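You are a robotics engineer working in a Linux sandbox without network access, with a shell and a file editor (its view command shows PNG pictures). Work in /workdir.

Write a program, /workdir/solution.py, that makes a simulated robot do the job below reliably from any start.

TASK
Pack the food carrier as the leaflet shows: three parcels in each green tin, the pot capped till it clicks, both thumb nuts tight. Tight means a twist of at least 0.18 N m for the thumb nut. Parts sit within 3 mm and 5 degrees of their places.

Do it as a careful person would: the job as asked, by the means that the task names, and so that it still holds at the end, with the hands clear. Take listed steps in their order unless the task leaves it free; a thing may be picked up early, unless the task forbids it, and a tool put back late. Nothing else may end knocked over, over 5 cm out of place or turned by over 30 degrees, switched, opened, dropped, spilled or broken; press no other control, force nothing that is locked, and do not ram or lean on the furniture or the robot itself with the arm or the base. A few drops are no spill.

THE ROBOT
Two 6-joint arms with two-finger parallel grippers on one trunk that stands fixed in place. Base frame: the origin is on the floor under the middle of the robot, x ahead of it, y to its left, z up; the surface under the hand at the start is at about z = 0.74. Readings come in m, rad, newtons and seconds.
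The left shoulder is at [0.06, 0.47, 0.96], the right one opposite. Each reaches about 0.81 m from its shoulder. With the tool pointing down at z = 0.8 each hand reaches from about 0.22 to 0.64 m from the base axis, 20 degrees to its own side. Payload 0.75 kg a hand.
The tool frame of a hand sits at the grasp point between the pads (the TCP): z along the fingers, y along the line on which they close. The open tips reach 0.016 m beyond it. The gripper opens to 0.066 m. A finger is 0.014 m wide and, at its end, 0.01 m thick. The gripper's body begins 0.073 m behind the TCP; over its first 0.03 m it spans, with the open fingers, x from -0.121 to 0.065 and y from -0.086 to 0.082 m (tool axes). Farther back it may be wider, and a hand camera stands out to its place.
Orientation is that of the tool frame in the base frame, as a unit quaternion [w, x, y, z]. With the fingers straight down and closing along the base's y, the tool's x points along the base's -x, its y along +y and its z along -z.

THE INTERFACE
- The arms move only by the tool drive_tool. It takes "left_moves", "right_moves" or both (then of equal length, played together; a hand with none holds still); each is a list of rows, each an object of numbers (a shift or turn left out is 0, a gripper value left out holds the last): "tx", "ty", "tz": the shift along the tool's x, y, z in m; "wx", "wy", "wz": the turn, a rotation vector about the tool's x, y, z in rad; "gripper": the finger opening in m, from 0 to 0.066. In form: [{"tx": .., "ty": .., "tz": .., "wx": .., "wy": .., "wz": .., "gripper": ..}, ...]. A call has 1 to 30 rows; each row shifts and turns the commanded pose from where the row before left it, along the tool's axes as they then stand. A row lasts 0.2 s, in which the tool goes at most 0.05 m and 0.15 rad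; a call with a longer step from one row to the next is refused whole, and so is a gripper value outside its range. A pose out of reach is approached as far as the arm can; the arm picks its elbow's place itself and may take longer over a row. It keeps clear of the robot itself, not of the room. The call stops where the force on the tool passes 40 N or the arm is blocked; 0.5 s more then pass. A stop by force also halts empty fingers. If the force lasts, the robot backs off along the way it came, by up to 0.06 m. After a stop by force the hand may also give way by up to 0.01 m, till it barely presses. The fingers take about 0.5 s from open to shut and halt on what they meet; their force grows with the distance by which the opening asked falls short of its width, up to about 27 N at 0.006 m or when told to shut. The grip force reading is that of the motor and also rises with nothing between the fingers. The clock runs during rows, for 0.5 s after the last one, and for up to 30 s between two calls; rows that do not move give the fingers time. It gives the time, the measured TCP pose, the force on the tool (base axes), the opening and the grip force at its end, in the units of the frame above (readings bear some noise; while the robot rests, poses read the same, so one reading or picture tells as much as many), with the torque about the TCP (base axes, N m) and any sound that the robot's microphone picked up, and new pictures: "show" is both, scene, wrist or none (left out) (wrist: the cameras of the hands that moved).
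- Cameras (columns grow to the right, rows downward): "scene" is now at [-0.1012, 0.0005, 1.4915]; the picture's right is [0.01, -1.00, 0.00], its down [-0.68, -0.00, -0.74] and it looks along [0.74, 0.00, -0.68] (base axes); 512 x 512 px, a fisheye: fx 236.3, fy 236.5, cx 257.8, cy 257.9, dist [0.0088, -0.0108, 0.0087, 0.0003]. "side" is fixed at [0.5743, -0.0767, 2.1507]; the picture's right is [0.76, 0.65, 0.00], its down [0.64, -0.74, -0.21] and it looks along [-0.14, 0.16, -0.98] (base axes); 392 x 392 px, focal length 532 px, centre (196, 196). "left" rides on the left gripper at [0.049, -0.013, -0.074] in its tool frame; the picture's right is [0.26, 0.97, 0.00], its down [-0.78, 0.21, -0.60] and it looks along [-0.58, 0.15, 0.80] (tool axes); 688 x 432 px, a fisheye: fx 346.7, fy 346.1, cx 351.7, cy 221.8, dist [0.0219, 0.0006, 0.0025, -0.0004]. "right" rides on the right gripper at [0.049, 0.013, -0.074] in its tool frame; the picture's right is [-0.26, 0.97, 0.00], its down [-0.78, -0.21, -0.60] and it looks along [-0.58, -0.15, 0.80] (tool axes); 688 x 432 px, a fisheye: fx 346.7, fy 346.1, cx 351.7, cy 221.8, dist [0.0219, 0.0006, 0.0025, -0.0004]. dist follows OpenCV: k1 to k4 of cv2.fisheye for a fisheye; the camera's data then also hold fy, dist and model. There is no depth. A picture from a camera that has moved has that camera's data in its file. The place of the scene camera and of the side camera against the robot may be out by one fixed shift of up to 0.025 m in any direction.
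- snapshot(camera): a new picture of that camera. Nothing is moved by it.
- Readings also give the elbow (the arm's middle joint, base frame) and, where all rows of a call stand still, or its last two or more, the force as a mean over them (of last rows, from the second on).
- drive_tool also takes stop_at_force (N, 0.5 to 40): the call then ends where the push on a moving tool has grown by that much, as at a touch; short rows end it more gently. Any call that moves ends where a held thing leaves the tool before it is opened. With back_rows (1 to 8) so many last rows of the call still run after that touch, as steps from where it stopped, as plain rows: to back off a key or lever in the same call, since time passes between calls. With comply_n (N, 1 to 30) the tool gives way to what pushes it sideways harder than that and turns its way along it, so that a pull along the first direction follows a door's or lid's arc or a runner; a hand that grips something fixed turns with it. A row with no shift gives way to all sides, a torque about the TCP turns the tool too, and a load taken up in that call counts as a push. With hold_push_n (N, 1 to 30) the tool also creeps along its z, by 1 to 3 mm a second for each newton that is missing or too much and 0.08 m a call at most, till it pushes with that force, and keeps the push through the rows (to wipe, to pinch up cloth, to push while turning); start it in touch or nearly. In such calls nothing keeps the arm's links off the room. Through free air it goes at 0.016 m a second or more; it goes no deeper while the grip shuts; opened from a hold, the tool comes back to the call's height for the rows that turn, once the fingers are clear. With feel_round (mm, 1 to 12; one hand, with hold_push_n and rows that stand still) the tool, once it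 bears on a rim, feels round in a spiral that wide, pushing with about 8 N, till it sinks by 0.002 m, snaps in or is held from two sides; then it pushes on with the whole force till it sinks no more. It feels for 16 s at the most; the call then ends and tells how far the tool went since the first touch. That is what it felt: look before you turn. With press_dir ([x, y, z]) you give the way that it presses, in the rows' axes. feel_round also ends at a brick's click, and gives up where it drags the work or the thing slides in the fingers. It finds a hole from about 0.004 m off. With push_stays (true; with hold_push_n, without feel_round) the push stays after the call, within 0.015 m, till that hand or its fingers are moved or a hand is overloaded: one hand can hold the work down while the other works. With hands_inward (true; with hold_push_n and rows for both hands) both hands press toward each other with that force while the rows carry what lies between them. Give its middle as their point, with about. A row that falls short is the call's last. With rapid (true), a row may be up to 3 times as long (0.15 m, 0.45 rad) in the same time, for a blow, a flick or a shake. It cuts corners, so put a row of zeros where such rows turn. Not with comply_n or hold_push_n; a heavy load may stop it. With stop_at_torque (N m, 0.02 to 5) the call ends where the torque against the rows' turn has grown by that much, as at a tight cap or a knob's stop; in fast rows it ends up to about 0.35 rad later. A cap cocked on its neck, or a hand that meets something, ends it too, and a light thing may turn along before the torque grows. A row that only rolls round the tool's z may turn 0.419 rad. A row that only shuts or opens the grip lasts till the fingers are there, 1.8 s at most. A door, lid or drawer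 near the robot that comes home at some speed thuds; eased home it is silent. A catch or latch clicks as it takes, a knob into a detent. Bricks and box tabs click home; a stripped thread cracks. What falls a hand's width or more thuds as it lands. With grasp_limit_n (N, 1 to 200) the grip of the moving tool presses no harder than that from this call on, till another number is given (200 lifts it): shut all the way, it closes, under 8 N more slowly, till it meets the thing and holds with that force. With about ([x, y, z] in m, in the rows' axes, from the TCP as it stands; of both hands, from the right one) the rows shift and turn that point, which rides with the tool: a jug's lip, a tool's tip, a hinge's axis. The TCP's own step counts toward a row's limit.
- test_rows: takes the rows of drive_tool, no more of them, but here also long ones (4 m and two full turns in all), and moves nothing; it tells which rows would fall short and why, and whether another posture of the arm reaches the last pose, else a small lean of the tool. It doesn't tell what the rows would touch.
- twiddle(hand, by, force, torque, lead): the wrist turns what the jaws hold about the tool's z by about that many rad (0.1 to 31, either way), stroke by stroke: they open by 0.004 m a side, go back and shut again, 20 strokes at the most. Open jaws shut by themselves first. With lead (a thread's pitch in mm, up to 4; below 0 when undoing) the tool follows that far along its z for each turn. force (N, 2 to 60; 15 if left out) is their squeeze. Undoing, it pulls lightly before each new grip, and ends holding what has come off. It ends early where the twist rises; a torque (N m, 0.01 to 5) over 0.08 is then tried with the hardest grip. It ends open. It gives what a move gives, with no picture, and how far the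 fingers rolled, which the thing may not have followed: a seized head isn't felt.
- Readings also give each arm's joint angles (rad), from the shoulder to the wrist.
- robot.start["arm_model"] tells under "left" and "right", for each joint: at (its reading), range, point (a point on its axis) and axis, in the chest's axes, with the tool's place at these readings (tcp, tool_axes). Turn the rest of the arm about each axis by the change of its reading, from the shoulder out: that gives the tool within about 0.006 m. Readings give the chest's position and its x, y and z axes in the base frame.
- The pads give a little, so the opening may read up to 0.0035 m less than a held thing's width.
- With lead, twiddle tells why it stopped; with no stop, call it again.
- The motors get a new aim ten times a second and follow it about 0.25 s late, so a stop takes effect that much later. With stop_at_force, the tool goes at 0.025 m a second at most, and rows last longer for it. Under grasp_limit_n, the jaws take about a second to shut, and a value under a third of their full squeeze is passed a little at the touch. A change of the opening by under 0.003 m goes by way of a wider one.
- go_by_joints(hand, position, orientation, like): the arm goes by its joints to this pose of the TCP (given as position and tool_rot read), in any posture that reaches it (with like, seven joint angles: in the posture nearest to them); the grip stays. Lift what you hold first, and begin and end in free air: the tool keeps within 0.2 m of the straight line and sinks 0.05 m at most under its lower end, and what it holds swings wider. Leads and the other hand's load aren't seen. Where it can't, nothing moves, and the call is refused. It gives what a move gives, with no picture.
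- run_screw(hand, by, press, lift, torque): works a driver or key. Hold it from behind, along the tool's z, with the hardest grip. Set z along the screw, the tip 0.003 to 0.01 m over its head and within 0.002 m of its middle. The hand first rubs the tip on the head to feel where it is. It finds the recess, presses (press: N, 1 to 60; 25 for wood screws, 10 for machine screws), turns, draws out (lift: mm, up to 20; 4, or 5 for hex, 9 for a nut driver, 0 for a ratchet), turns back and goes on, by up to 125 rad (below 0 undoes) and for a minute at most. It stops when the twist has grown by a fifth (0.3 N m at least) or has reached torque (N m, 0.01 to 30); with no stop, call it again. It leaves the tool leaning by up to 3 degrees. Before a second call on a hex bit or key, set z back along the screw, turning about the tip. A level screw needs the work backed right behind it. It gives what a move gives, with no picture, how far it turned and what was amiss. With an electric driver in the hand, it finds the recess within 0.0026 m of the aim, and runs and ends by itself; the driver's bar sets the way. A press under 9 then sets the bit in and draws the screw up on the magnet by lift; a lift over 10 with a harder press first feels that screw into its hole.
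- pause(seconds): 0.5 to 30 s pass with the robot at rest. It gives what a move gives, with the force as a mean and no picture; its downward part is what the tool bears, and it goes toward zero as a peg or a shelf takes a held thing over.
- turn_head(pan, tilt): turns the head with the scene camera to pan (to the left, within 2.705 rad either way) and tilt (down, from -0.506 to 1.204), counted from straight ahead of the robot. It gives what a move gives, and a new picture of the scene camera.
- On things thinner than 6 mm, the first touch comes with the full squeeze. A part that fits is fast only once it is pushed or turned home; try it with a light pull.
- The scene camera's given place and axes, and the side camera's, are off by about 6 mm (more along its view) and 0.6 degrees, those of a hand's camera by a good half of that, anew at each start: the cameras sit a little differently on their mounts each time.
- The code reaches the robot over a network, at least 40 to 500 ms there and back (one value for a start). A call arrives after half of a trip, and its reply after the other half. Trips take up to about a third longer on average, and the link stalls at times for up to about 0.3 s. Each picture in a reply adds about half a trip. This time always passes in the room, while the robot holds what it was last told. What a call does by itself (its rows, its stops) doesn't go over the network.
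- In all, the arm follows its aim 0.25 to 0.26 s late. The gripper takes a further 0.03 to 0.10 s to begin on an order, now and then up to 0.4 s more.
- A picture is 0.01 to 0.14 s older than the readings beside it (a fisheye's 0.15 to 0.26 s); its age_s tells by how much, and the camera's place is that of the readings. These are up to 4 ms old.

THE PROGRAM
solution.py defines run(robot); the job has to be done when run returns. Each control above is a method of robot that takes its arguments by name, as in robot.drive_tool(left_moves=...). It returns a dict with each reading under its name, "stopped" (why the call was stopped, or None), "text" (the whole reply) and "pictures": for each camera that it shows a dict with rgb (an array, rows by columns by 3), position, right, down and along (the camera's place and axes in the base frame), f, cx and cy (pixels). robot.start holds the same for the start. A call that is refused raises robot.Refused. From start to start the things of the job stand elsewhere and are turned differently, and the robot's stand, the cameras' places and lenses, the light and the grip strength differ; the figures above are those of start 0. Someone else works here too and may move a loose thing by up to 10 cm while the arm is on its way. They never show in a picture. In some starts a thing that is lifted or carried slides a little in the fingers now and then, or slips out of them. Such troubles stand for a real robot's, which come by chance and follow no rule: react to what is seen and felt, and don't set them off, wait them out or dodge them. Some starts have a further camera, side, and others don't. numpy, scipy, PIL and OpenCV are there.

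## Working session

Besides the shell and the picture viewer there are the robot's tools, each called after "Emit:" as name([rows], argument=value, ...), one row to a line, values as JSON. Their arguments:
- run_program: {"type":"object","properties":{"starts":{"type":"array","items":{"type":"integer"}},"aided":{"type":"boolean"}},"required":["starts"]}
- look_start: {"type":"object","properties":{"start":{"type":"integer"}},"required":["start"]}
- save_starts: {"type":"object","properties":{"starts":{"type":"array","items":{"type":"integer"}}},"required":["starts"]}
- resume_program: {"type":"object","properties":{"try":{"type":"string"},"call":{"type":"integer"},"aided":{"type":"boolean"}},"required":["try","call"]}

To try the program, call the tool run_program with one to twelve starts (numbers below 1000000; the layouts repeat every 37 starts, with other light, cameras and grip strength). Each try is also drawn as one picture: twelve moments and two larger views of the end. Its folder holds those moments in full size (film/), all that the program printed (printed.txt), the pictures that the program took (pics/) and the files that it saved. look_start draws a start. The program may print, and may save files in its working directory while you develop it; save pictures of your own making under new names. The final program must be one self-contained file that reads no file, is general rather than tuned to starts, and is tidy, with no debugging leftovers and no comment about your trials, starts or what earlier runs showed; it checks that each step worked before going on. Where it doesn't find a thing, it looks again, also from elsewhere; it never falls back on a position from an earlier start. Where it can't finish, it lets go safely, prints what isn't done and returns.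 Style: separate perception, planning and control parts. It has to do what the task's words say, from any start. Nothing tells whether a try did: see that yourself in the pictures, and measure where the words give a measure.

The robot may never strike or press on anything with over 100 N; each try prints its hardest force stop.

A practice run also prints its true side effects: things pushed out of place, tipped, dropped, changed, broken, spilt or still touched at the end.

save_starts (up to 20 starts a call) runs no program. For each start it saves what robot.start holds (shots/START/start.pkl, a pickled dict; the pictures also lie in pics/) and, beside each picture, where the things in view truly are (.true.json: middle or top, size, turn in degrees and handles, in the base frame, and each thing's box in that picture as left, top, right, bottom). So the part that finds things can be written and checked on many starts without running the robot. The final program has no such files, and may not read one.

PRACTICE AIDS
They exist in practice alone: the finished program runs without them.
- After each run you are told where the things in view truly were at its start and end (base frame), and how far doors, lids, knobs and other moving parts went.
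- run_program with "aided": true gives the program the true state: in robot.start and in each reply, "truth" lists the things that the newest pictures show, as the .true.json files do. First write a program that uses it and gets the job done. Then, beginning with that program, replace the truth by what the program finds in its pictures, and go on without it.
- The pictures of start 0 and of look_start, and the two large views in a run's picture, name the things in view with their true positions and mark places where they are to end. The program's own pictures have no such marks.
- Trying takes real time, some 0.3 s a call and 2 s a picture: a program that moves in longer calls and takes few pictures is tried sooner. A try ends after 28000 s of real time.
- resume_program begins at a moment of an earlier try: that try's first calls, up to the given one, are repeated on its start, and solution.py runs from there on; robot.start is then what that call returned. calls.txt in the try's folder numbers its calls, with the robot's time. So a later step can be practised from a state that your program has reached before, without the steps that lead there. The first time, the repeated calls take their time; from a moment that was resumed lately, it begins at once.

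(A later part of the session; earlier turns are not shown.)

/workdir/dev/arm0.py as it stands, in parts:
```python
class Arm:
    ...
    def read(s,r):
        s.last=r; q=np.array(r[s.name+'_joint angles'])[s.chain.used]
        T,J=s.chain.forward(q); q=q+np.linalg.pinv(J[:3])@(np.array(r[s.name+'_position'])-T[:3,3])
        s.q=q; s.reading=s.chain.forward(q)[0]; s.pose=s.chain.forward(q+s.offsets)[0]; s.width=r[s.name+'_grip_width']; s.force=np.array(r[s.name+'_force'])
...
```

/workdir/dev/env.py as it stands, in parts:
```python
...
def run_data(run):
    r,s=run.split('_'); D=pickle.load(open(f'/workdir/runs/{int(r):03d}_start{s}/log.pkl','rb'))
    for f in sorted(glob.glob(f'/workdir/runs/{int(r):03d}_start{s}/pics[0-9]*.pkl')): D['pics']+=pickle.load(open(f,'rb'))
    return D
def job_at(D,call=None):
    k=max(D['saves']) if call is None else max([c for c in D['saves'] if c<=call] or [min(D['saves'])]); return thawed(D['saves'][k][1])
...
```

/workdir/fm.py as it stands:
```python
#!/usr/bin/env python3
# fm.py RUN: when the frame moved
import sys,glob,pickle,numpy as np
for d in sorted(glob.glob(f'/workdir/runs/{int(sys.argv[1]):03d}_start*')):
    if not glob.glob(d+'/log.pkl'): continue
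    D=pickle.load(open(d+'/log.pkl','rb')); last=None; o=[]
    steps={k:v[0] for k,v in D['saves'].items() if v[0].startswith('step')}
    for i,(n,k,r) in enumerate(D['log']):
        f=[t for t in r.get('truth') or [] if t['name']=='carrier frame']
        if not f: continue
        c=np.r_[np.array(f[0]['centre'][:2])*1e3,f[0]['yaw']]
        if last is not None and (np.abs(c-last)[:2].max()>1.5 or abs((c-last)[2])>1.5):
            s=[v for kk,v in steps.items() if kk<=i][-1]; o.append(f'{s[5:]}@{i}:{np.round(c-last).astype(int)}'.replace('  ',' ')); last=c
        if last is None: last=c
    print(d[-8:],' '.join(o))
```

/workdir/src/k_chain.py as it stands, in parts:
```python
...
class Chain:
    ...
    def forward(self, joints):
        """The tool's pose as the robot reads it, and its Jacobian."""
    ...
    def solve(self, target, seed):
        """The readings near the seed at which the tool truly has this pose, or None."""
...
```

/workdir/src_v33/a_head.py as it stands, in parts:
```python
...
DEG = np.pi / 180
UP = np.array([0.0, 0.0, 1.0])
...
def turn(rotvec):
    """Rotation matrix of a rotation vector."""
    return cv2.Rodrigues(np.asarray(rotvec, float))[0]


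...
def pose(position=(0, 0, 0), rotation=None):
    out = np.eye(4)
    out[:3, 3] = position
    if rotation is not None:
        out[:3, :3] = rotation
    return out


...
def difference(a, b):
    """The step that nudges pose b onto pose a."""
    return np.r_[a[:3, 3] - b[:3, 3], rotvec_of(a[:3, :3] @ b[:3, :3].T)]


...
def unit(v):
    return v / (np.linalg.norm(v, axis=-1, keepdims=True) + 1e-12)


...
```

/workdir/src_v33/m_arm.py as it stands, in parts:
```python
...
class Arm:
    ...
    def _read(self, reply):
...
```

```bash
cd /workdir && cat src/n_handle2.py; ./fm.py 035 | grep 382; awk '$1>=720 && $1<=800' runs/035_start382/notes.txt | grep -v ' fit \|slide' | cut -c1-170
```

```text
# ======================================================================================
# Control: turning a nut
# ======================================================================================

class Spanner:
    """Turns a nut that stands on its rod, by strokes of the wrist alone. The fingertips stay above the lid."""

    SWING, MOST_STROKES = 2.6, 14
    LIGHT_GRIP, FIRM_GRIP = 20, 28
    SNUG, TIGHT = 0.12, 0.21

    def __init__(self, hands, nut):
        self.hands, self.arm, self.nut, self.frame = hands, hands.arm, nut, hands.scene.frame

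    @property
    def height(self):
        return self.nut.position[2] - self.frame.position[2]

    @property
    def grip_point(self):
        return np.r_[self.nut.position[:2], self.frame.position[2] + max(self.height + 5 * MM, OVER_LID_Z)]

    def find_nut(self):
        if not refit_from(SMALL_SHIFTS, self.arm.look(), [self.nut], spread_of(2, 1.5, 0.2, 1)):
            raise Trouble('the thumb nut is not where it was')
        note_thing('nut', self.nut, self.height * 1e3)  #dev

    def approach(self):
        def above(height):
            return tool_down(self.grip_point + UP * (FINGERTIP_Z + height), outward)

        outward = self.hands.reach.outward(self.nut.position)
        self.hands.travel(above(25 * MM), opening=38 * MM)
        self.find_nut()
        self.hands.settle(above(20 * MM), 1.5 * MM)
        self.hands.lower(above(0.5 * MM))
        self.arm.relax()

    def centre(self):
        """Brings the fingertips round the nut. Friction may swallow a first correction, so a large miss gets more of them."""
        for tolerance in np.array([0.7, 1.8, 1.8, 1.8]) * MM:
            off = self.grip_point - apply(self.arm.pose, (0, 0, FINGERTIP_Z))
            if np.linalg.norm(off) < tolerance:
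                break
            self.arm.trim(0.8 * off)

    def wind(self, angle=SWING):
        """Brings the open fingers round to where a stroke begins."""
        self.arm.grip(32 * MM)
        self.centre()
        self.arm.roll_to(angle)
        self.hands.check()
        self.find_nut()
        self.centre()

    def stroke(self, angle, force, step, **options):
        """Grips and turns. Returns whether a stop on torque has ended the turn."""
        arm = self.arm
        arm.grip(0.0, grasp_limit_n=force)
        if arm.opening < HANDLING[NUT].widths[0]:
            raise Trouble('the fingers missed the thumb nut')
        arm.roll_to(max(arm.aim[5] - angle, -self.SWING), step, **options)
        note('   j6', float(arm.joints[5] / DEG), 'tq', float(arm.twist * 1e3), 'sq', arm.squeeze, truths('thumb nut', 'carrier frame', 'carrier lid'))  #dev
        if 'torque' in (arm.stopped or ''):
            return True
        self.hands.check()
        return False

    def run_down(self, height):
        """Turns the nut down to this height over the frame's foot. Returns whether it has got snug before that."""
        stops = 0
        for _ in range(self.MOST_STROKES):
            self.wind()
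            angle = 2 * np.pi * (self.height - height) / THREAD_PITCH
            is_snug = stops == 2 or (stops == 1 and self.height < NUT_SEAT_Z + 0.5 * MM)
            if is_snug or angle < 1.5:
                return is_snug
            stops = stops + 1 if self.stroke(angle, self.LIGHT_GRIP, 0.2, stop_at_torque=self.SNUG) else 0
        raise Trouble('the thumb nut does not go down')

    def ease_off(self):
        self.wind(-np.pi / 4)
        self.stroke(-np.pi, self.FIRM_GRIP, 0.2)

    def tighten(self):
        """Turns till the twist is reached twice running. The wrist springs back after a stop, so a plain stroke comes last."""
        stops = 0
        for _ in range(self.MOST_STROKES // 2):
            self.wind()
            if stops == 2:
                return self.stroke(0.9, self.FIRM_GRIP, 0.07)
            stops = stops + 1 if self.stroke(1.7, self.FIRM_GRIP, 0.07, stop_at_torque=self.TIGHT) else 0
        raise Trouble('the thumb nut does not get tight')

    def leave(self):
        self.arm.hold_still()
        self.hands.let_go()
        self.arm.roll_to(0.0)
start382 13@734:[-2 -1 -2] 13@744:[-2 -2 -2] 13@757:[-1 -2 -1] 13@767:[-2 -1 -2] 13@779:[-1 -2 -1] 13@786:[-2 0 -2] 15@891:[-1 1 2] 15@898:[ 1 2 -1] 15@909:[0 4 0] 15@920:[-1 2 1] 15@933:[ 1 3 -1] 16@998:[-5 -3 2]
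720   l p [371.9 110.4 903. ] e [ 0.  -0.8  0.6 -0.   0.  -0.2] F [-0.9  0.7  2.4] w 24.50 
721   l p [372.  111.3 902.6] e [ 0.1  0.1  0.1  0.  -0.1  0.1] F [-0.3 -0.2  3.3] w 24.50 
722   l p [371.7 110.3 891.6] e [-0.2 -0.9  1.7 -0.1 -0.1  0. ] F [ 1.4 -2.   6.8] w 24.20 
723 held thumb nut [371.  109.1 871.6] yaw -57.1 tilt 0.2 err [ 3.  -4.9 -0.4] yaw 41.9 truetilt 0
724   l p [371.7 110.3 891.5] e [-0.2 -0.9  1.6 -0.2 -0.1 -0.3] F [ 3.4 -4.1 -1.4] w 24.20 
725   l p [371.7 110.3 891.5] e [0. 0. 0. 0. 0. 0.] F [ 2.7 -3.8 -0.7] w 24.20 
726   l p [371.8 109.8 891.6] e [ 0.1 -0.6  0.  -0.2 -0.   0.4] F [ 0.6 -1.5 -2.1] w 24.20 
726    j6 -148.63 tq 21.91 sq 18.50 ame[363, 192, 809]y93t0 lid[363, 193, 883]y-87t0 nut[368, 114, 880]y-164t0
727   l p [372.4 109.6 891.5] e [ 0.7 -0.8 -0.1 -0.3 -0.1  0.4] F [ 5.6 -7.   1.8] w 32.50 
728   l p [372.3 109.7 891.4] e [ 0.6 -0.7 -0.2 -0.3 -0.2  0.4] F [ 6.8 -8.8 -0.4] w 32.50 
729   l p [371.7 109.3 891.2] e [-0.  -1.1 -0.4 -0.3 -0.1  0.4] F [  8.5 -10.5  -0.8] w 32.50 
730   l p [370.2 110.1 891.6] e [-1.6 -0.4  0.1  0.   0.2  0.1] F [-0.2  0.5 -1.8] w 32.50 
731 nut thumb nut [370.8 110.3 871.5] yaw -57.1 tilt 0.2 err [ 2.8 -3.7 -0.5] yaw -73.1 truetilt 0 132.25
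732   l p [370.  110.3 891.8] e [-1.8 -0.1  0.3  0.1  0.2  0.1] F [-1.5  1.7 -4.4] w 32.50 
733   l p [370.6 111.2 892. ] e [-1.1  0.8  0.5  0.2  0.2  0.3] F [ 5.9 -5.6  0.4] w 25.00 
734   l p [367.5 109.1 891.6] e [-4.2 -1.2  0.   0.1  0.3  0.4] F [ 0.1 -0.2 -0.2] w 24.30 
734    j6 -148.22 tq 42.32 sq 19.40 ame[362, 192, 809]y92t0 lid[362, 192, 883]y-89t0 nut[365, 113, 879]y-91t0
735   l p [367.6 109.6 891.7] e [-4.1 -0.8  0.2  0.3  0.2  0.3] F [-4.1  4.9 -3.2] w 32.20 
736   l p [370.1 110.4 892.5] e [-1.5 -0.   1.   0.2  0.1  0.3] F [-5.   7.1 -3. ] w 32.20 
737   l p [371.2 110.3 893.9] e [-0.5 -0.1  2.4  0.   0.2 -0.3] F [-1.8  1.7 -2.6] w 32.20 
738 nut thumb nut [367.7 109.5 870.6] yaw -57.1 tilt 0.2 err [ 2.7 -3.5 -0.4] yaw 19.9 truetilt 0 131.37
739   l p [371.7 109.4 894. ] e [-0.1 -1.1  2.4 -0.2 -0.  -0. ] F [ 4.5 -6.1  1.1] w 32.30 
740   l p [369.1 109.9 889.9] e [-2.7 -0.6 -1.7 -0.1  0.   0.2] F [ 8.1 -9.2  1.2] w 32.20 
741   l p [368.6 110.3 889.4] e [-3.2 -0.2 -2.2 -0.1  0.1  0.1] F [ 7.6 -9.7 -0.9] w 32.20 
742   l p [367.2 109.8 889.3] e [-4.6 -0.7 -2.2  0.1  0.2  0.1] F [ 6.8 -7.7 -3.1] w 32.20 
743   l p [367.4 110.4 889.3] e [-4.3 -0.  -2.2  0.2  0.1  0.7] F [ 10.5 -11.1  -0.9] w 24.20 
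744   l p [361.8 107.6 889.1] e [-9.9 -2.8 -2.5  0.3  0.3  0.5] F [ 1.6 -2.3  0.2] w 24.20 
744    j6 -147.42 tq 30.06 sq 19.40 ame[360, 190, 809]y90t0 lid[360, 190, 883]y-91t0 nut[360, 111, 878]y-16t0
745   l p [363.2 109.  888.8] e [-8.5 -1.4 -2.7  0.3  0.3  0.7] F [ 3.3 -5.7 -3.1] w 31.90 
746   l p [365.  110.4 889.7] e [-6.7  0.  -1.8  0.3  0.4  0.6] F [-1.9  2.3 -5.8] w 31.90 
747   l p [367.5 109.3 893.6] e [-4.2 -1.1  2.1  0.1  0.3  0.5] F [-4.1  4.5 -4.1] w 31.90 
748   l p [368.  109.4 894. ] e [-3.7 -0.9  2.5  0.1  0.2  0.5] F [-2.5  2.2 -2.7] w 31.90 
749   l p [368.8 108.9 894. ] e [-2.8 -1.5  2.4 -0.1  0.1  0.5] F [ 0.4 -0.7  0.3] w 31.90 
750   l p [367.1 108.7 894.5] e [-4.7 -1.7  2.9  0.1  0.3 -0.1] F [-5.1  4.9 -0.8] w 32.30 
751 nut thumb nut [363.5 107.2 869.9] yaw -57.1 tilt 0.2 err [ 2.5 -2.8 -0.1] yaw 50.9 truetilt 0 130.63
752   l p [367.3 107.2 894.7] e [-4.4 -3.3  3.1 -0.2  0.   0.2] F [-0.4 -1.1  3.3] w 32.10 
753   l p [367.1 107.  891.5] e [-4.7 -3.4 -0.  -0.4 -0.1  0.5] F [ 4.4 -5.7  3.2] w 32.00 
754   l p [363.6 108.  887.7] e [-8.2 -2.4 -3.9 -0.1  0.1  0.4] F [ 6.8 -7.6  1.5] w 32.00 
755   l p [363.  107.8 887.7] e [-8.7 -2.6 -3.9 -0.1  0.1  0.5] F [ 3.2 -3.  -2.8] w 32.00 
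756   l p [363.5 108.3 887.7] e [-8.2 -2.2 -3.8  0.1 -0.   0.6] F [ 7.  -9.1 -0.1] w 24.90 
757   l p [359.4 105.9 887. ] e [-12.3  -4.5  -4.5   0.1   0.2   0.7] F [ 3.8 -6.8 -0.1] w 23.90 
757    j6 -146.91 tq 94.62 sq 17.90 ame[359, 188, 809]y89t0 lid[358, 189, 883]y-91t0 nut[357, 109, 878]y130t0
758   l p [359.9 106.3 887.1] e [-11.8  -4.1  -4.4   0.1   0.1   0.3] F [ 1.8 -3.9 -2.6] w 32.20 
759   l p [361.8 108.6 888.2] e [-9.9 -1.8 -3.3  0.3  0.3  0.2] F [-2.5  3.5 -4.6] w 32.20 
760   l p [363.1 107.3 891.6] e [-8.6 -3.1  0.1  0.2  0.2  0.1] F [-4.6  4.5 -4.2] w 32.20 
761   l p [364.  106.6 894.1] e [-7.8 -3.9  2.5  0.   0.3  0. ] F [-3.1  3.1 -1.3] w 32.40 
762 nut thumb nut [360.2 106.1 869.2] yaw -57.2 tilt 0.1 err [ 3.2 -2.9 -0.8] yaw -41.2 truetilt 0 129.89
763   l p [363.8 105.3 894.2] e [-8.  -5.1  2.6 -0.2  0.1  0.3] F [ 3.9 -5.9  2.1] w 32.30 
764   l p [361.6 106.6 888.8] e [-10.1  -3.8  -2.8  -0.    0.1   0.6] F [ 7.2 -9.4  0.6] w 32.30 
765   l p [360.8 106.4 888.6] e [-11.   -4.   -3.   -0.    0.1   0.5] F [  7.9 -10.1  -0.1] w 32.30 
766   l p [360.3 106.8 887.8] e [-11.5  -3.7  -3.7   0.1   0.1   0.6] F [ 5.  -7.5  0. ] w 24.90 
767   l p [355.1 105.1 887.1] e [-16.6  -5.2  -4.4   0.3   0.3   0.5] F [-2.4  0.8 -0.4] w 24.20 
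767    j6 -146.51 tq 4.49 sq 19.10 ame[357, 187, 809]y87t0 lid[357, 188, 883]y-93t0 nut[353, 108, 877]y-126t0
768   l p [358.6 106.8 887.1] e [-13.1  -3.5  -4.4   0.1   0.1   0.7] F [ 4.6 -5.4 -0.4] w 32.00 
769   l p [358.6 106.8 887.2] e [-13.1  -3.5  -4.3   0.1   0.1   0.7] F [ 0.1  0.1 -3.3] w 32.00 
770   l p [358.8 106.4 889.3] e [-12.8  -4.   -2.2   0.2   0.2   0.6] F [-3.1  4.3 -4.9] w 32.00 
771   l p [360.1 106.  892.8] e [-11.7  -4.4   1.3   0.2   0.2  -0.3] F [ 3.5 -4.5 -0.1] w 32.10 
772 nut thumb nut [356.3 105.2 868.7] yaw -57.2 tilt 0.0 err [ 3.3 -2.8 -0.3] yaw 63.8 truetilt 0 129.41
773   l p [360.1 105.4 891.2] e [-11.7  -5.1  -0.3  -0.   -0.    0.1] F [ 6.8 -9.4  1.2] w 32.00 
774   l p [356.8 105.8 887.6] e [-14.9  -4.7  -3.9   0.2   0.2   0.1] F [  8.9 -11.   -1.2] w 32.00 
775   l p [356.3 105.6 887.6] e [-15.4  -4.9  -3.9   0.2   0.2   0.1] F [ 7.5 -9.3 -3.1] w 32.00 
776   l p [355.1 105.8 887.8] e [-16.7  -4.6  -3.7   0.4   0.3   0. ] F [ 2.7 -2.4 -4.2] w 32.00 
777   l p [356.3 106.5 888. ] e [-15.5  -3.9  -3.5   0.4   0.3   0.6] F [ 2.7 -3.   0.8] w 24.70 
778   l p [352.2 104.3 888.4] e [-19.5  -6.1  -3.1   0.5   0.4   0.7] F [ 0.2 -0.3 -0.2] w 24.40 
778    j6 -145.99 tq 32.62 sq 18.70 ame[356, 186, 809]y86t0 lid[356, 187, 883]y-94t0 nut[351, 107, 877]y-53t0
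779   l p [352.6 104.5 888.6] e [-19.   -5.9  -2.9   0.5   0.4   0.2] F [ 1.3 -1.8 -3.3] w 32.10 
780   l p [354.8 104.9 889.8] e [-16.9  -5.5  -1.7   0.3   0.3   0.2] F [-4.5  4.4 -4.9] w 32.10 
781   l p [357.3 104.6 892.6] e [-14.5  -5.8   1.1   0.1   0.1   0.2] F [ 2.7 -3.5 -0.5] w 32.20 
782 nut thumb nut [353.7 103.1 867.7] yaw -57.2 tilt 0.0 err [ 2.7 -2.9 -0.3] yaw -7.2 truetilt 0 128.42
783   l p [357.  103.7 891.2] e [-14.7  -6.7  -0.3  -0.   -0.1   0.4] F [ 7.2 -7.8  1.7] w 32.10 
784   l p [354.5 103.6 888.6] e [-17.2  -6.8  -2.9   0.   -0.1   0.4] F [ 7.1 -9.6  1.1] w 32.10 
785   l p [353.8 103.9 887.6] e [-17.9  -6.5  -3.9  -0.   -0.    0.4] F [ 6.7 -9.2  0.4] w 24.90 
786   l p [349.9 101.1 888. ] e [-21.9  -9.1  -3.5   0.    0.1   0.8] F [ 0.2 -3.1 -0.2] w 24.10 
786    j6 -35.92 tq 28.99 sq 18.70 ame[354, 185, 809]y84t0 lid[354, 185, 883]y-96t0 nut[346, 106, 876]y127t0
787   l p [351.4 102.9 887.8] e [-20.4  -7.3  -3.7   0.3   0.1   0.3] F [ 0.8  0.4 -3.2] w 32.00 
788   l p [352.3 104.4 888. ] e [-19.5  -5.9  -3.5   0.4   0.2   0.2] F [-5.4  6.5 -2.5] w 32.00 
789   l p [353.2 103.3 890.2] e [-18.5  -7.   -1.3   0.3   0.1   0.2] F [-7.2  8.6 -1.6] w 32.00 
790   l p [353.4 102.6 891.5] e [-18.4  -7.8  -0.    0.    0.3   0.1] F [-6.3  7.6 -1.6] w 32.40 
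791 nut thumb nut [349.3 102.9 867.4] yaw -57.2 tilt 0.0 err [ 3.3 -3.1 -0.6] yaw -44.2 truetilt 0 128.10
792   l p [353.4 101.3 891.2] e [-18.3  -9.2  -0.3  -0.2   0.1   0.2] F [ 4.7 -5.9  3.4] w 32.00 
793   l p [350.9 103.6 885.4] e [-20.8  -6.9  -6.1   0.    0.2   0.5] F [ 7.3 -8.7  0.6] w 31.90 
794   l p [349.2 103.6 884.4] e [-22.6  -6.8  -7.1   0.2   0.2   0.5] F [ 3.6 -4.1 -3.6] w 31.90 
795   l p [347.7 104.5 884.6] e [-24.1  -6.   -6.9   0.6   0.5   0.5] F [ 1.8 -1.8 -6.3] w 31.90 
796   l p [347.7 104.4 884.8] e [-24.1  -6.1  -6.7   0.6   0.5   0.5] F [ 2.4 -2.3 -4.9] w 31.90 
797   l p [347.6 104.6 885.2] e [-0.1  0.2  0.4  0.   0.   0. ] F [ 2.5 -4.1 -5.5] w 44.10 
798   l p [347.1 104.1 935.3] e [-0.5 -0.4  5.1 -0.4 -0.3 -0.1] F [ 0.7 -0.5 -7.4] w 44.10 
799   l p [347.4 104.2 937.9] e [-0.3 -0.2  7.6 -0.3 -0.4  0.2] F [ 0.7 -0.5 -4.5] w 44.10 
799 == checkpoint step 14 t 1429.70 cpu 184.26
800   l p [347.6 103.8 938.3] e [-0.  -0.6  8.  -0.5 -0.5  0. ] F [ 3.9 -4.7 -3.4] w 66.00 
```

```bash
cd /workdir && export OMP_NUM_THREADS=1 OPENBLAS_NUM_THREADS=1; cat > /tmp/t2.py <<'E'
exec(open('/workdir/dev/env.py').read())
import sys
D=run_data(sys.argv[1]); a,b=int(sys.argv[2]),int(sys.argv[3]); job=job_at(D,a); arm=job.hands.arms['left']
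def P(r): return pose(r['left_position'],Rotation.from_quat(np.roll(r['left_tool_rot'],-1)).as_matrix())
arm._read(D['log'][0][2]); C=arm.chain.forward(arm.joints)[0]; jc=arm.joints
for i,(n,k,r) in enumerate(D['log']):
    if n!='drive_tool' or 'left_moves' not in k: continue
    arm._read(r)
    for row in k['left_moves']:
        C=C@pose([row.get(x,0) for x in ('tx','ty','tz')],turn([row.get(x,0) for x in ('wx','wy','wz')]))
    A,J=arm.chain.forward(arm.joints)
    if r.get('stopped'): C=A.copy()
    if a<=i<=b:
        rad=unit((A[:3,3]-arm.chain.shoulder)*(1,1,0)); B=np.array([rad,np.cross(UP,rad),UP]); d=difference(C,A)
        kind='grip' if 'gripper' in k['left_moves'][0] else 'roll' if list(k['left_moves'][0])==['wz'] else 'trim' if len(k['left_moves'])==1 else 'move'
        if i==a or 'B0' not in globals(): B0=B;A0=A
        print(i,kind,'pos',B0@(A[:3,3]-A0[:3,3])*1e3,'cmd-act',B@d[:3]*1e3,'dj',np.round(np.linalg.solve(J,d)/DEG,2).tolist(),'F',B@arm.force,r.get('stopped') or '')
E
python3 /tmp/t2.py 035_382 720 787
```

```text
720 move pos [0. 0. 0.] cmd-act [-0.   1.3 -5.7] dj [-0.16, 0.45, 0.39, -0.01, -0.69, 0.04] F [-1.1 -0.2  2.4] 
721 move pos [-0.6  0.7 -0.4] cmd-act [-0.   2.1 -5.8] dj [-0.26, 0.49, 0.35, -0.01, -0.64, 0.1] F [-0.  -0.4  3.3] 
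722 move pos [ -0.1  -0.4 -11.4] cmd-act [-0.7  3.  -7.5] dj [-0.42, 0.63, 0.44, 0.13, -0.7, -0.26] F [ 2.4 -0.3  6.8] 
724 trim pos [ -0.1  -0.4 -11.5] cmd-act [1.6 2.5 0.7] dj [-0.29, -0.11, 0.05, -0.05, -0.49, 0.26] F [ 5.3 -0.1 -1.4] 
725 grip pos [ -0.1  -0.4 -11.5] cmd-act [1.6 2.5 0.7] dj [-0.29, -0.11, 0.05, -0.05, -0.49, 0.26] F [ 4.6 -0.5 -0.7] 
726 roll pos [  0.3  -0.7 -11.5] cmd-act [1.2 2.7 0.7] dj [-0.29, -0.1, 0.03, -0.14, -0.34, -0.09] F [ 1.5 -0.5 -2.1] 
727 grip pos [  0.8  -0.4 -11.6] cmd-act [0.7 2.5 0.8] dj [-0.26, -0.1, 0.02, -0.13, -0.18, -0.04] F [ 9.  -0.4  1.8] 
728 trim pos [  0.7  -0.5 -11.7] cmd-act [0.3 1.4 1.8] dj [-0.13, -0.23, 0.03, -0.13, -0.04, 0.09] F [11.1 -0.7 -0.4] 
729 trim pos [  0.6  -1.2 -11.9] cmd-act [-0.1  1.1  2.9] dj [-0.07, -0.39, 0.07, -0.15, 0.06, 0.15] F [13.5 -0.5 -0.8] 
730 roll pos [ -0.9  -1.7 -11.4] cmd-act [1.4 1.6 2.4] dj [-0.17, -0.35, 0.11, -0.1, -0.44, 0.24] F [-0.5  0.2 -1.8] 
732 trim pos [ -1.3  -1.6 -11.2] cmd-act [2.  2.  2.9] dj [-0.22, -0.33, -0.04, -0.09, -0.4, 0.17] F [-2.3 -0.  -4.4] 
733 grip pos [ -1.5  -0.5 -11. ] cmd-act [2.2 0.9 2.7] dj [-0.13, -0.32, -0.02, 0.01, -0.5, 0.06] F [8.1 0.8 0.4] 
734 roll pos [ -2.   -4.2 -11.5] cmd-act [2.6 4.6 3.2] dj [-0.52, -0.3, -0.15, -0.15, -0.41, -0.31] F [ 0.2 -0.1 -0.2] 
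735 grip pos [ -2.2  -3.9 -11.3] cmd-act [2.9 4.3 3. ] dj [-0.52, -0.28, -0.15, -0.04, -0.49, -0.26] F [-6.4  0.1 -3.2] 
736 trim pos [ -1.2  -1.5 -10.5] cmd-act [3.3 4.  3.1] dj [-0.49, -0.14, -0.4, -0.03, -0.28, -0.32] F [-8.6  0.9 -3. ] 
737 roll pos [-0.5 -0.7 -9.1] cmd-act [2.6 3.2 1.7] dj [-0.37, -0.1, -0.17, -0.08, -0.44, 0.45] F [-2.5 -0.2 -2.6] 
739 trim pos [ 0.6 -1.  -9.1] cmd-act [ 0.1  1.2 -0.4] dj [-0.11, -0.21, 0.44, -0.11, -0.6, 0.5] F [ 7.6 -0.6  1.1] 
740 trim pos [ -1.5  -2.7 -13.2] cmd-act [-0.2  0.8  1.6] dj [-0.05, -0.47, 0.47, -0.14, -0.47, 0.42] F [12.3  0.1  1.2] 
741 trim pos [ -2.2  -2.8 -13.7] cmd-act [-0.2 -0.2  3.5] dj [0.07, -0.66, 0.42, -0.14, -0.33, 0.54] F [12.3 -0.6 -0.9] 
742 trim pos [ -2.7  -4.2 -13.7] cmd-act [0.2 0.1 5.2] dj [0.03, -0.78, 0.27, -0.11, -0.19, 0.47] F [10.3  0.1 -3.1] 
743 grip pos [ -3.   -3.5 -13.7] cmd-act [ 0.5 -0.5  5.2] dj [0.01, -0.75, 0.2, 0.11, -0.19, -0.15] F [15.3  0.7 -0.9] 
744 roll pos [ -4.5  -9.6 -14. ] cmd-act [1.9 5.6 5.5] dj [-0.63, -0.65, -0.03, -0.16, -0.27, -0.53] F [ 2.8 -0.3  0.2] 
745 grip pos [ -4.7  -7.6 -14.2] cmd-act [2.1 3.6 5.7] dj [-0.4, -0.64, -0.08, -0.14, -0.25, -0.47] F [ 6.5 -1.2 -3.1] 
746 trim pos [ -4.6  -5.3 -13.3] cmd-act [4.4 3.9 7.3] dj [-0.43, -0.37, -0.86, -0.15, 0.2, -0.47] F [-3.   0.  -5.8] 
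747 trim pos [-2.1 -4.1 -9.4] cmd-act [4.1 3.6 5. ] dj [-0.4, -0.14, -0.79, -0.12, 0.08, -0.41] F [-6.1 -0.2 -4.1] 
748 trim pos [-1.9 -3.7 -9. ] cmd-act [3.9 3.5 3. ] dj [-0.4, 0.02, -0.64, -0.11, -0.15, -0.43] F [-3.3 -0.5 -2.7] 
749 trim pos [-0.9 -3.5 -9.1] cmd-act [2.8 3.3 1.2] dj [-0.36, 0.1, -0.39, -0.15, -0.22, -0.29] F [ 0.8 -0.2  0.3] 
750 roll pos [-1.9 -4.8 -8.6] cmd-act [3.8 4.7 0.7] dj [-0.54, 0.13, -0.36, -0.13, -0.59, 0.09] F [-7.  -0.7 -0.8] 
752 trim pos [-0.6 -5.7 -8.4] cmd-act [ 1.4  3.  -2.6] dj [-0.31, 0.17, 0.26, -0.16, -0.84, 0.07] F [ 0.6 -1.   3.3] 
753 trim pos [ -0.7  -6.1 -11.6] cmd-act [-0.7  1.4 -2.7] dj [-0.1, -0.03, 0.61, -0.2, -0.69, 0.1] F [ 7.2 -0.3  3.2] 
754 trim pos [ -3.7  -8.  -15.4] cmd-act [0.1 1.6 0.5] dj [-0.14, -0.35, 0.5, -0.14, -0.66, 0.09] F [10.2  0.3  1.5] 
755 trim pos [ -3.9  -8.6 -15.4] cmd-act [0.7 1.3 3. ] dj [-0.11, -0.44, 0.13, -0.14, -0.22, 0.02] F [ 4.4  0.5 -2.8] 
756 grip pos [ -3.9  -7.9 -15.3] cmd-act [0.6 0.7 2.9] dj [-0.12, -0.43, 0.13, 0.08, -0.23, -0.15] F [11.5 -0.5 -0.1] 
757 roll pos [ -4.8 -12.5 -16.1] cmd-act [1.5 5.3 3.7] dj [-0.58, -0.44, -0.02, -0.2, -0.22, -0.58] F [ 7.7 -1.4 -0.1] 
758 grip pos [ -4.7 -11.9 -15.9] cmd-act [1.4 4.7 3.5] dj [-0.56, -0.41, -0.04, -0.08, -0.19, -0.18] F [ 4.2 -1.1 -2.6] 
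759 trim pos [ -5.3  -8.9 -14.8] cmd-act [3.5 4.  5.6] dj [-0.48, -0.36, -0.56, -0.07, -0.0, -0.14] F [-4.3  0.3 -4.6] 
760 trim pos [ -3.4  -8.8 -11.4] cmd-act [3.5 3.9 4.4] dj [-0.47, -0.15, -0.64, -0.04, 0.04, -0.09] F [-6.4 -0.6 -4.2] 
761 roll pos [-2.3 -8.6 -9. ] cmd-act [2.4 3.6 2. ] dj [-0.4, -0.18, -0.11, -0.15, -0.45, 0.12] F [-4.4 -0.4 -1.3] 
763 trim pos [-1.5 -9.6 -8.9] cmd-act [-0.2  2.5 -1.5] dj [-0.25, -0.22, 0.67, -0.15, -0.86, 0.05] F [ 7.  -0.8  2.1] 
764 trim pos [ -3.9 -10.4 -14.3] cmd-act [-0.3  2.   0.6] dj [-0.2, -0.43, 0.61, -0.14, -0.69, -0.09] F [11.8 -0.5  0.6] 
765 trim pos [ -4.3 -11.1 -14.5] cmd-act [-0.4  1.5  1.8] dj [-0.15, -0.56, 0.57, -0.12, -0.56, 0.05] F [12.8 -0.4 -0.1] 
766 grip pos [ -4.8 -11.3 -15.2] cmd-act [0.1 1.7 2.5] dj [-0.2, -0.52, 0.37, -0.03, -0.43, -0.18] F [ 9. -1.  0.] 
767 roll pos [ -7.  -16.2 -15.9] cmd-act [2.1 6.7 3.2] dj [-0.8, -0.44, 0.08, -0.1, -0.56, -0.66] F [-2.1 -1.4 -0.4] 
768 grip pos [ -6.  -12.5 -15.9] cmd-act [1.3 3.  3.2] dj [-0.34, -0.42, 0.05, -0.07, -0.29, -0.38] F [ 7.1  0.1 -0.4] 
769 trim pos [ -6.  -12.5 -15.8] cmd-act [2.7 3.2 5.5] dj [-0.38, -0.34, -0.57, -0.05, 0.25, -0.48] F [-0.   0.1 -3.3] 
770 trim pos [ -5.5 -12.6 -13.7] cmd-act [3.5 3.6 5.8] dj [-0.43, -0.26, -0.75, -0.04, 0.24, -0.46] F [-5.3  0.4 -4.9] 
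771 roll pos [ -4.4 -11.8 -10.2] cmd-act [2.4 2.8 2.3] dj [-0.36, -0.22, -0.11, 0.0, -0.44, 0.43] F [ 5.7 -0.2 -0.1] 
773 trim pos [ -3.9 -12.4 -11.8] cmd-act [0.4 0.9 1.2] dj [-0.11, -0.28, 0.24, 0.0, -0.39, 0.4] F [11.6 -0.8  1.2] 
774 trim pos [ -6.3 -14.5 -15.4] cmd-act [0.8 0.9 3.3] dj [-0.11, -0.51, 0.18, -0.03, -0.33, 0.43] F [14.1 -0.1 -1.2] 
775 trim pos [ -6.5 -15.  -15.4] cmd-act [1.1 0.6 4.9] dj [-0.07, -0.59, -0.0, -0.02, -0.08, 0.39] F [11.9 -0.1 -3.1] 
776 trim pos [ -7.5 -15.7 -15.2] cmd-act [2.3 0.9 6.3] dj [-0.13, -0.64, -0.22, -0.0, -0.09, 0.41] F [ 3.6  0.6 -4.2] 
777 grip pos [ -7.3 -14.4 -15. ] cmd-act [ 2.1 -0.4  6.1] dj [0.04, -0.62, -0.21, 0.01, -0.05, 0.01] F [4.  0.2 0.8] 
778 roll pos [ -8.2 -18.8 -14.6] cmd-act [2.9 4.1 5.7] dj [-0.5, -0.56, -0.23, -0.06, -0.26, -0.59] F [ 0.4 -0.  -0.2] 
779 grip pos [ -8.1 -18.4 -14.4] cmd-act [2.8 3.6 5.5] dj [-0.44, -0.54, -0.22, -0.07, -0.26, -0.08] F [ 2.2 -0.1 -3.3] 
780 trim pos [ -7.  -16.6 -13.2] cmd-act [3.5 4.1 5.3] dj [-0.51, -0.28, -0.63, -0.04, 0.05, -0.13] F [-6.3 -0.7 -4.9] 
781 roll pos [ -5.2 -14.9 -10.4] cmd-act [1.7 2.4 2.5] dj [-0.3, -0.26, -0.09, -0.01, -0.28, 0.07] F [ 4.4 -0.1 -0.5] 
783 trim pos [ -4.6 -15.8 -11.8] cmd-act [0.1 0.6 0.6] dj [-0.11, -0.21, 0.23, 0.09, -0.33, 0.07] F [10.6  0.6  1.7] 
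784 trim pos [ -6.2 -17.7 -14.4] cmd-act [0.1 0.5 1. ] dj [-0.09, -0.28, 0.25, 0.08, -0.33, 0.1] F [11.9 -0.5  1.1] 
785 grip pos [ -6.9 -18.  -15.4] cmd-act [0.8 0.8 2. ] dj [-0.09, -0.24, -0.01, -0.03, -0.12, 0.1] F [11.4 -0.6  0.4] 
786 roll pos [ -7.3 -22.8 -15.1] cmd-act [1.  5.6 1.7] dj [-0.61, -0.2, -0.0, -0.2, -0.2, -0.68] F [ 2.6 -1.8 -0.2] 
787 grip pos [ -7.7 -20.5 -15.2] cmd-act [1.5 3.3 1.8] dj [-0.42, -0.26, 0.06, 0.01, -0.44, -0.11] F [ 0.2  0.9 -3.2] 
```

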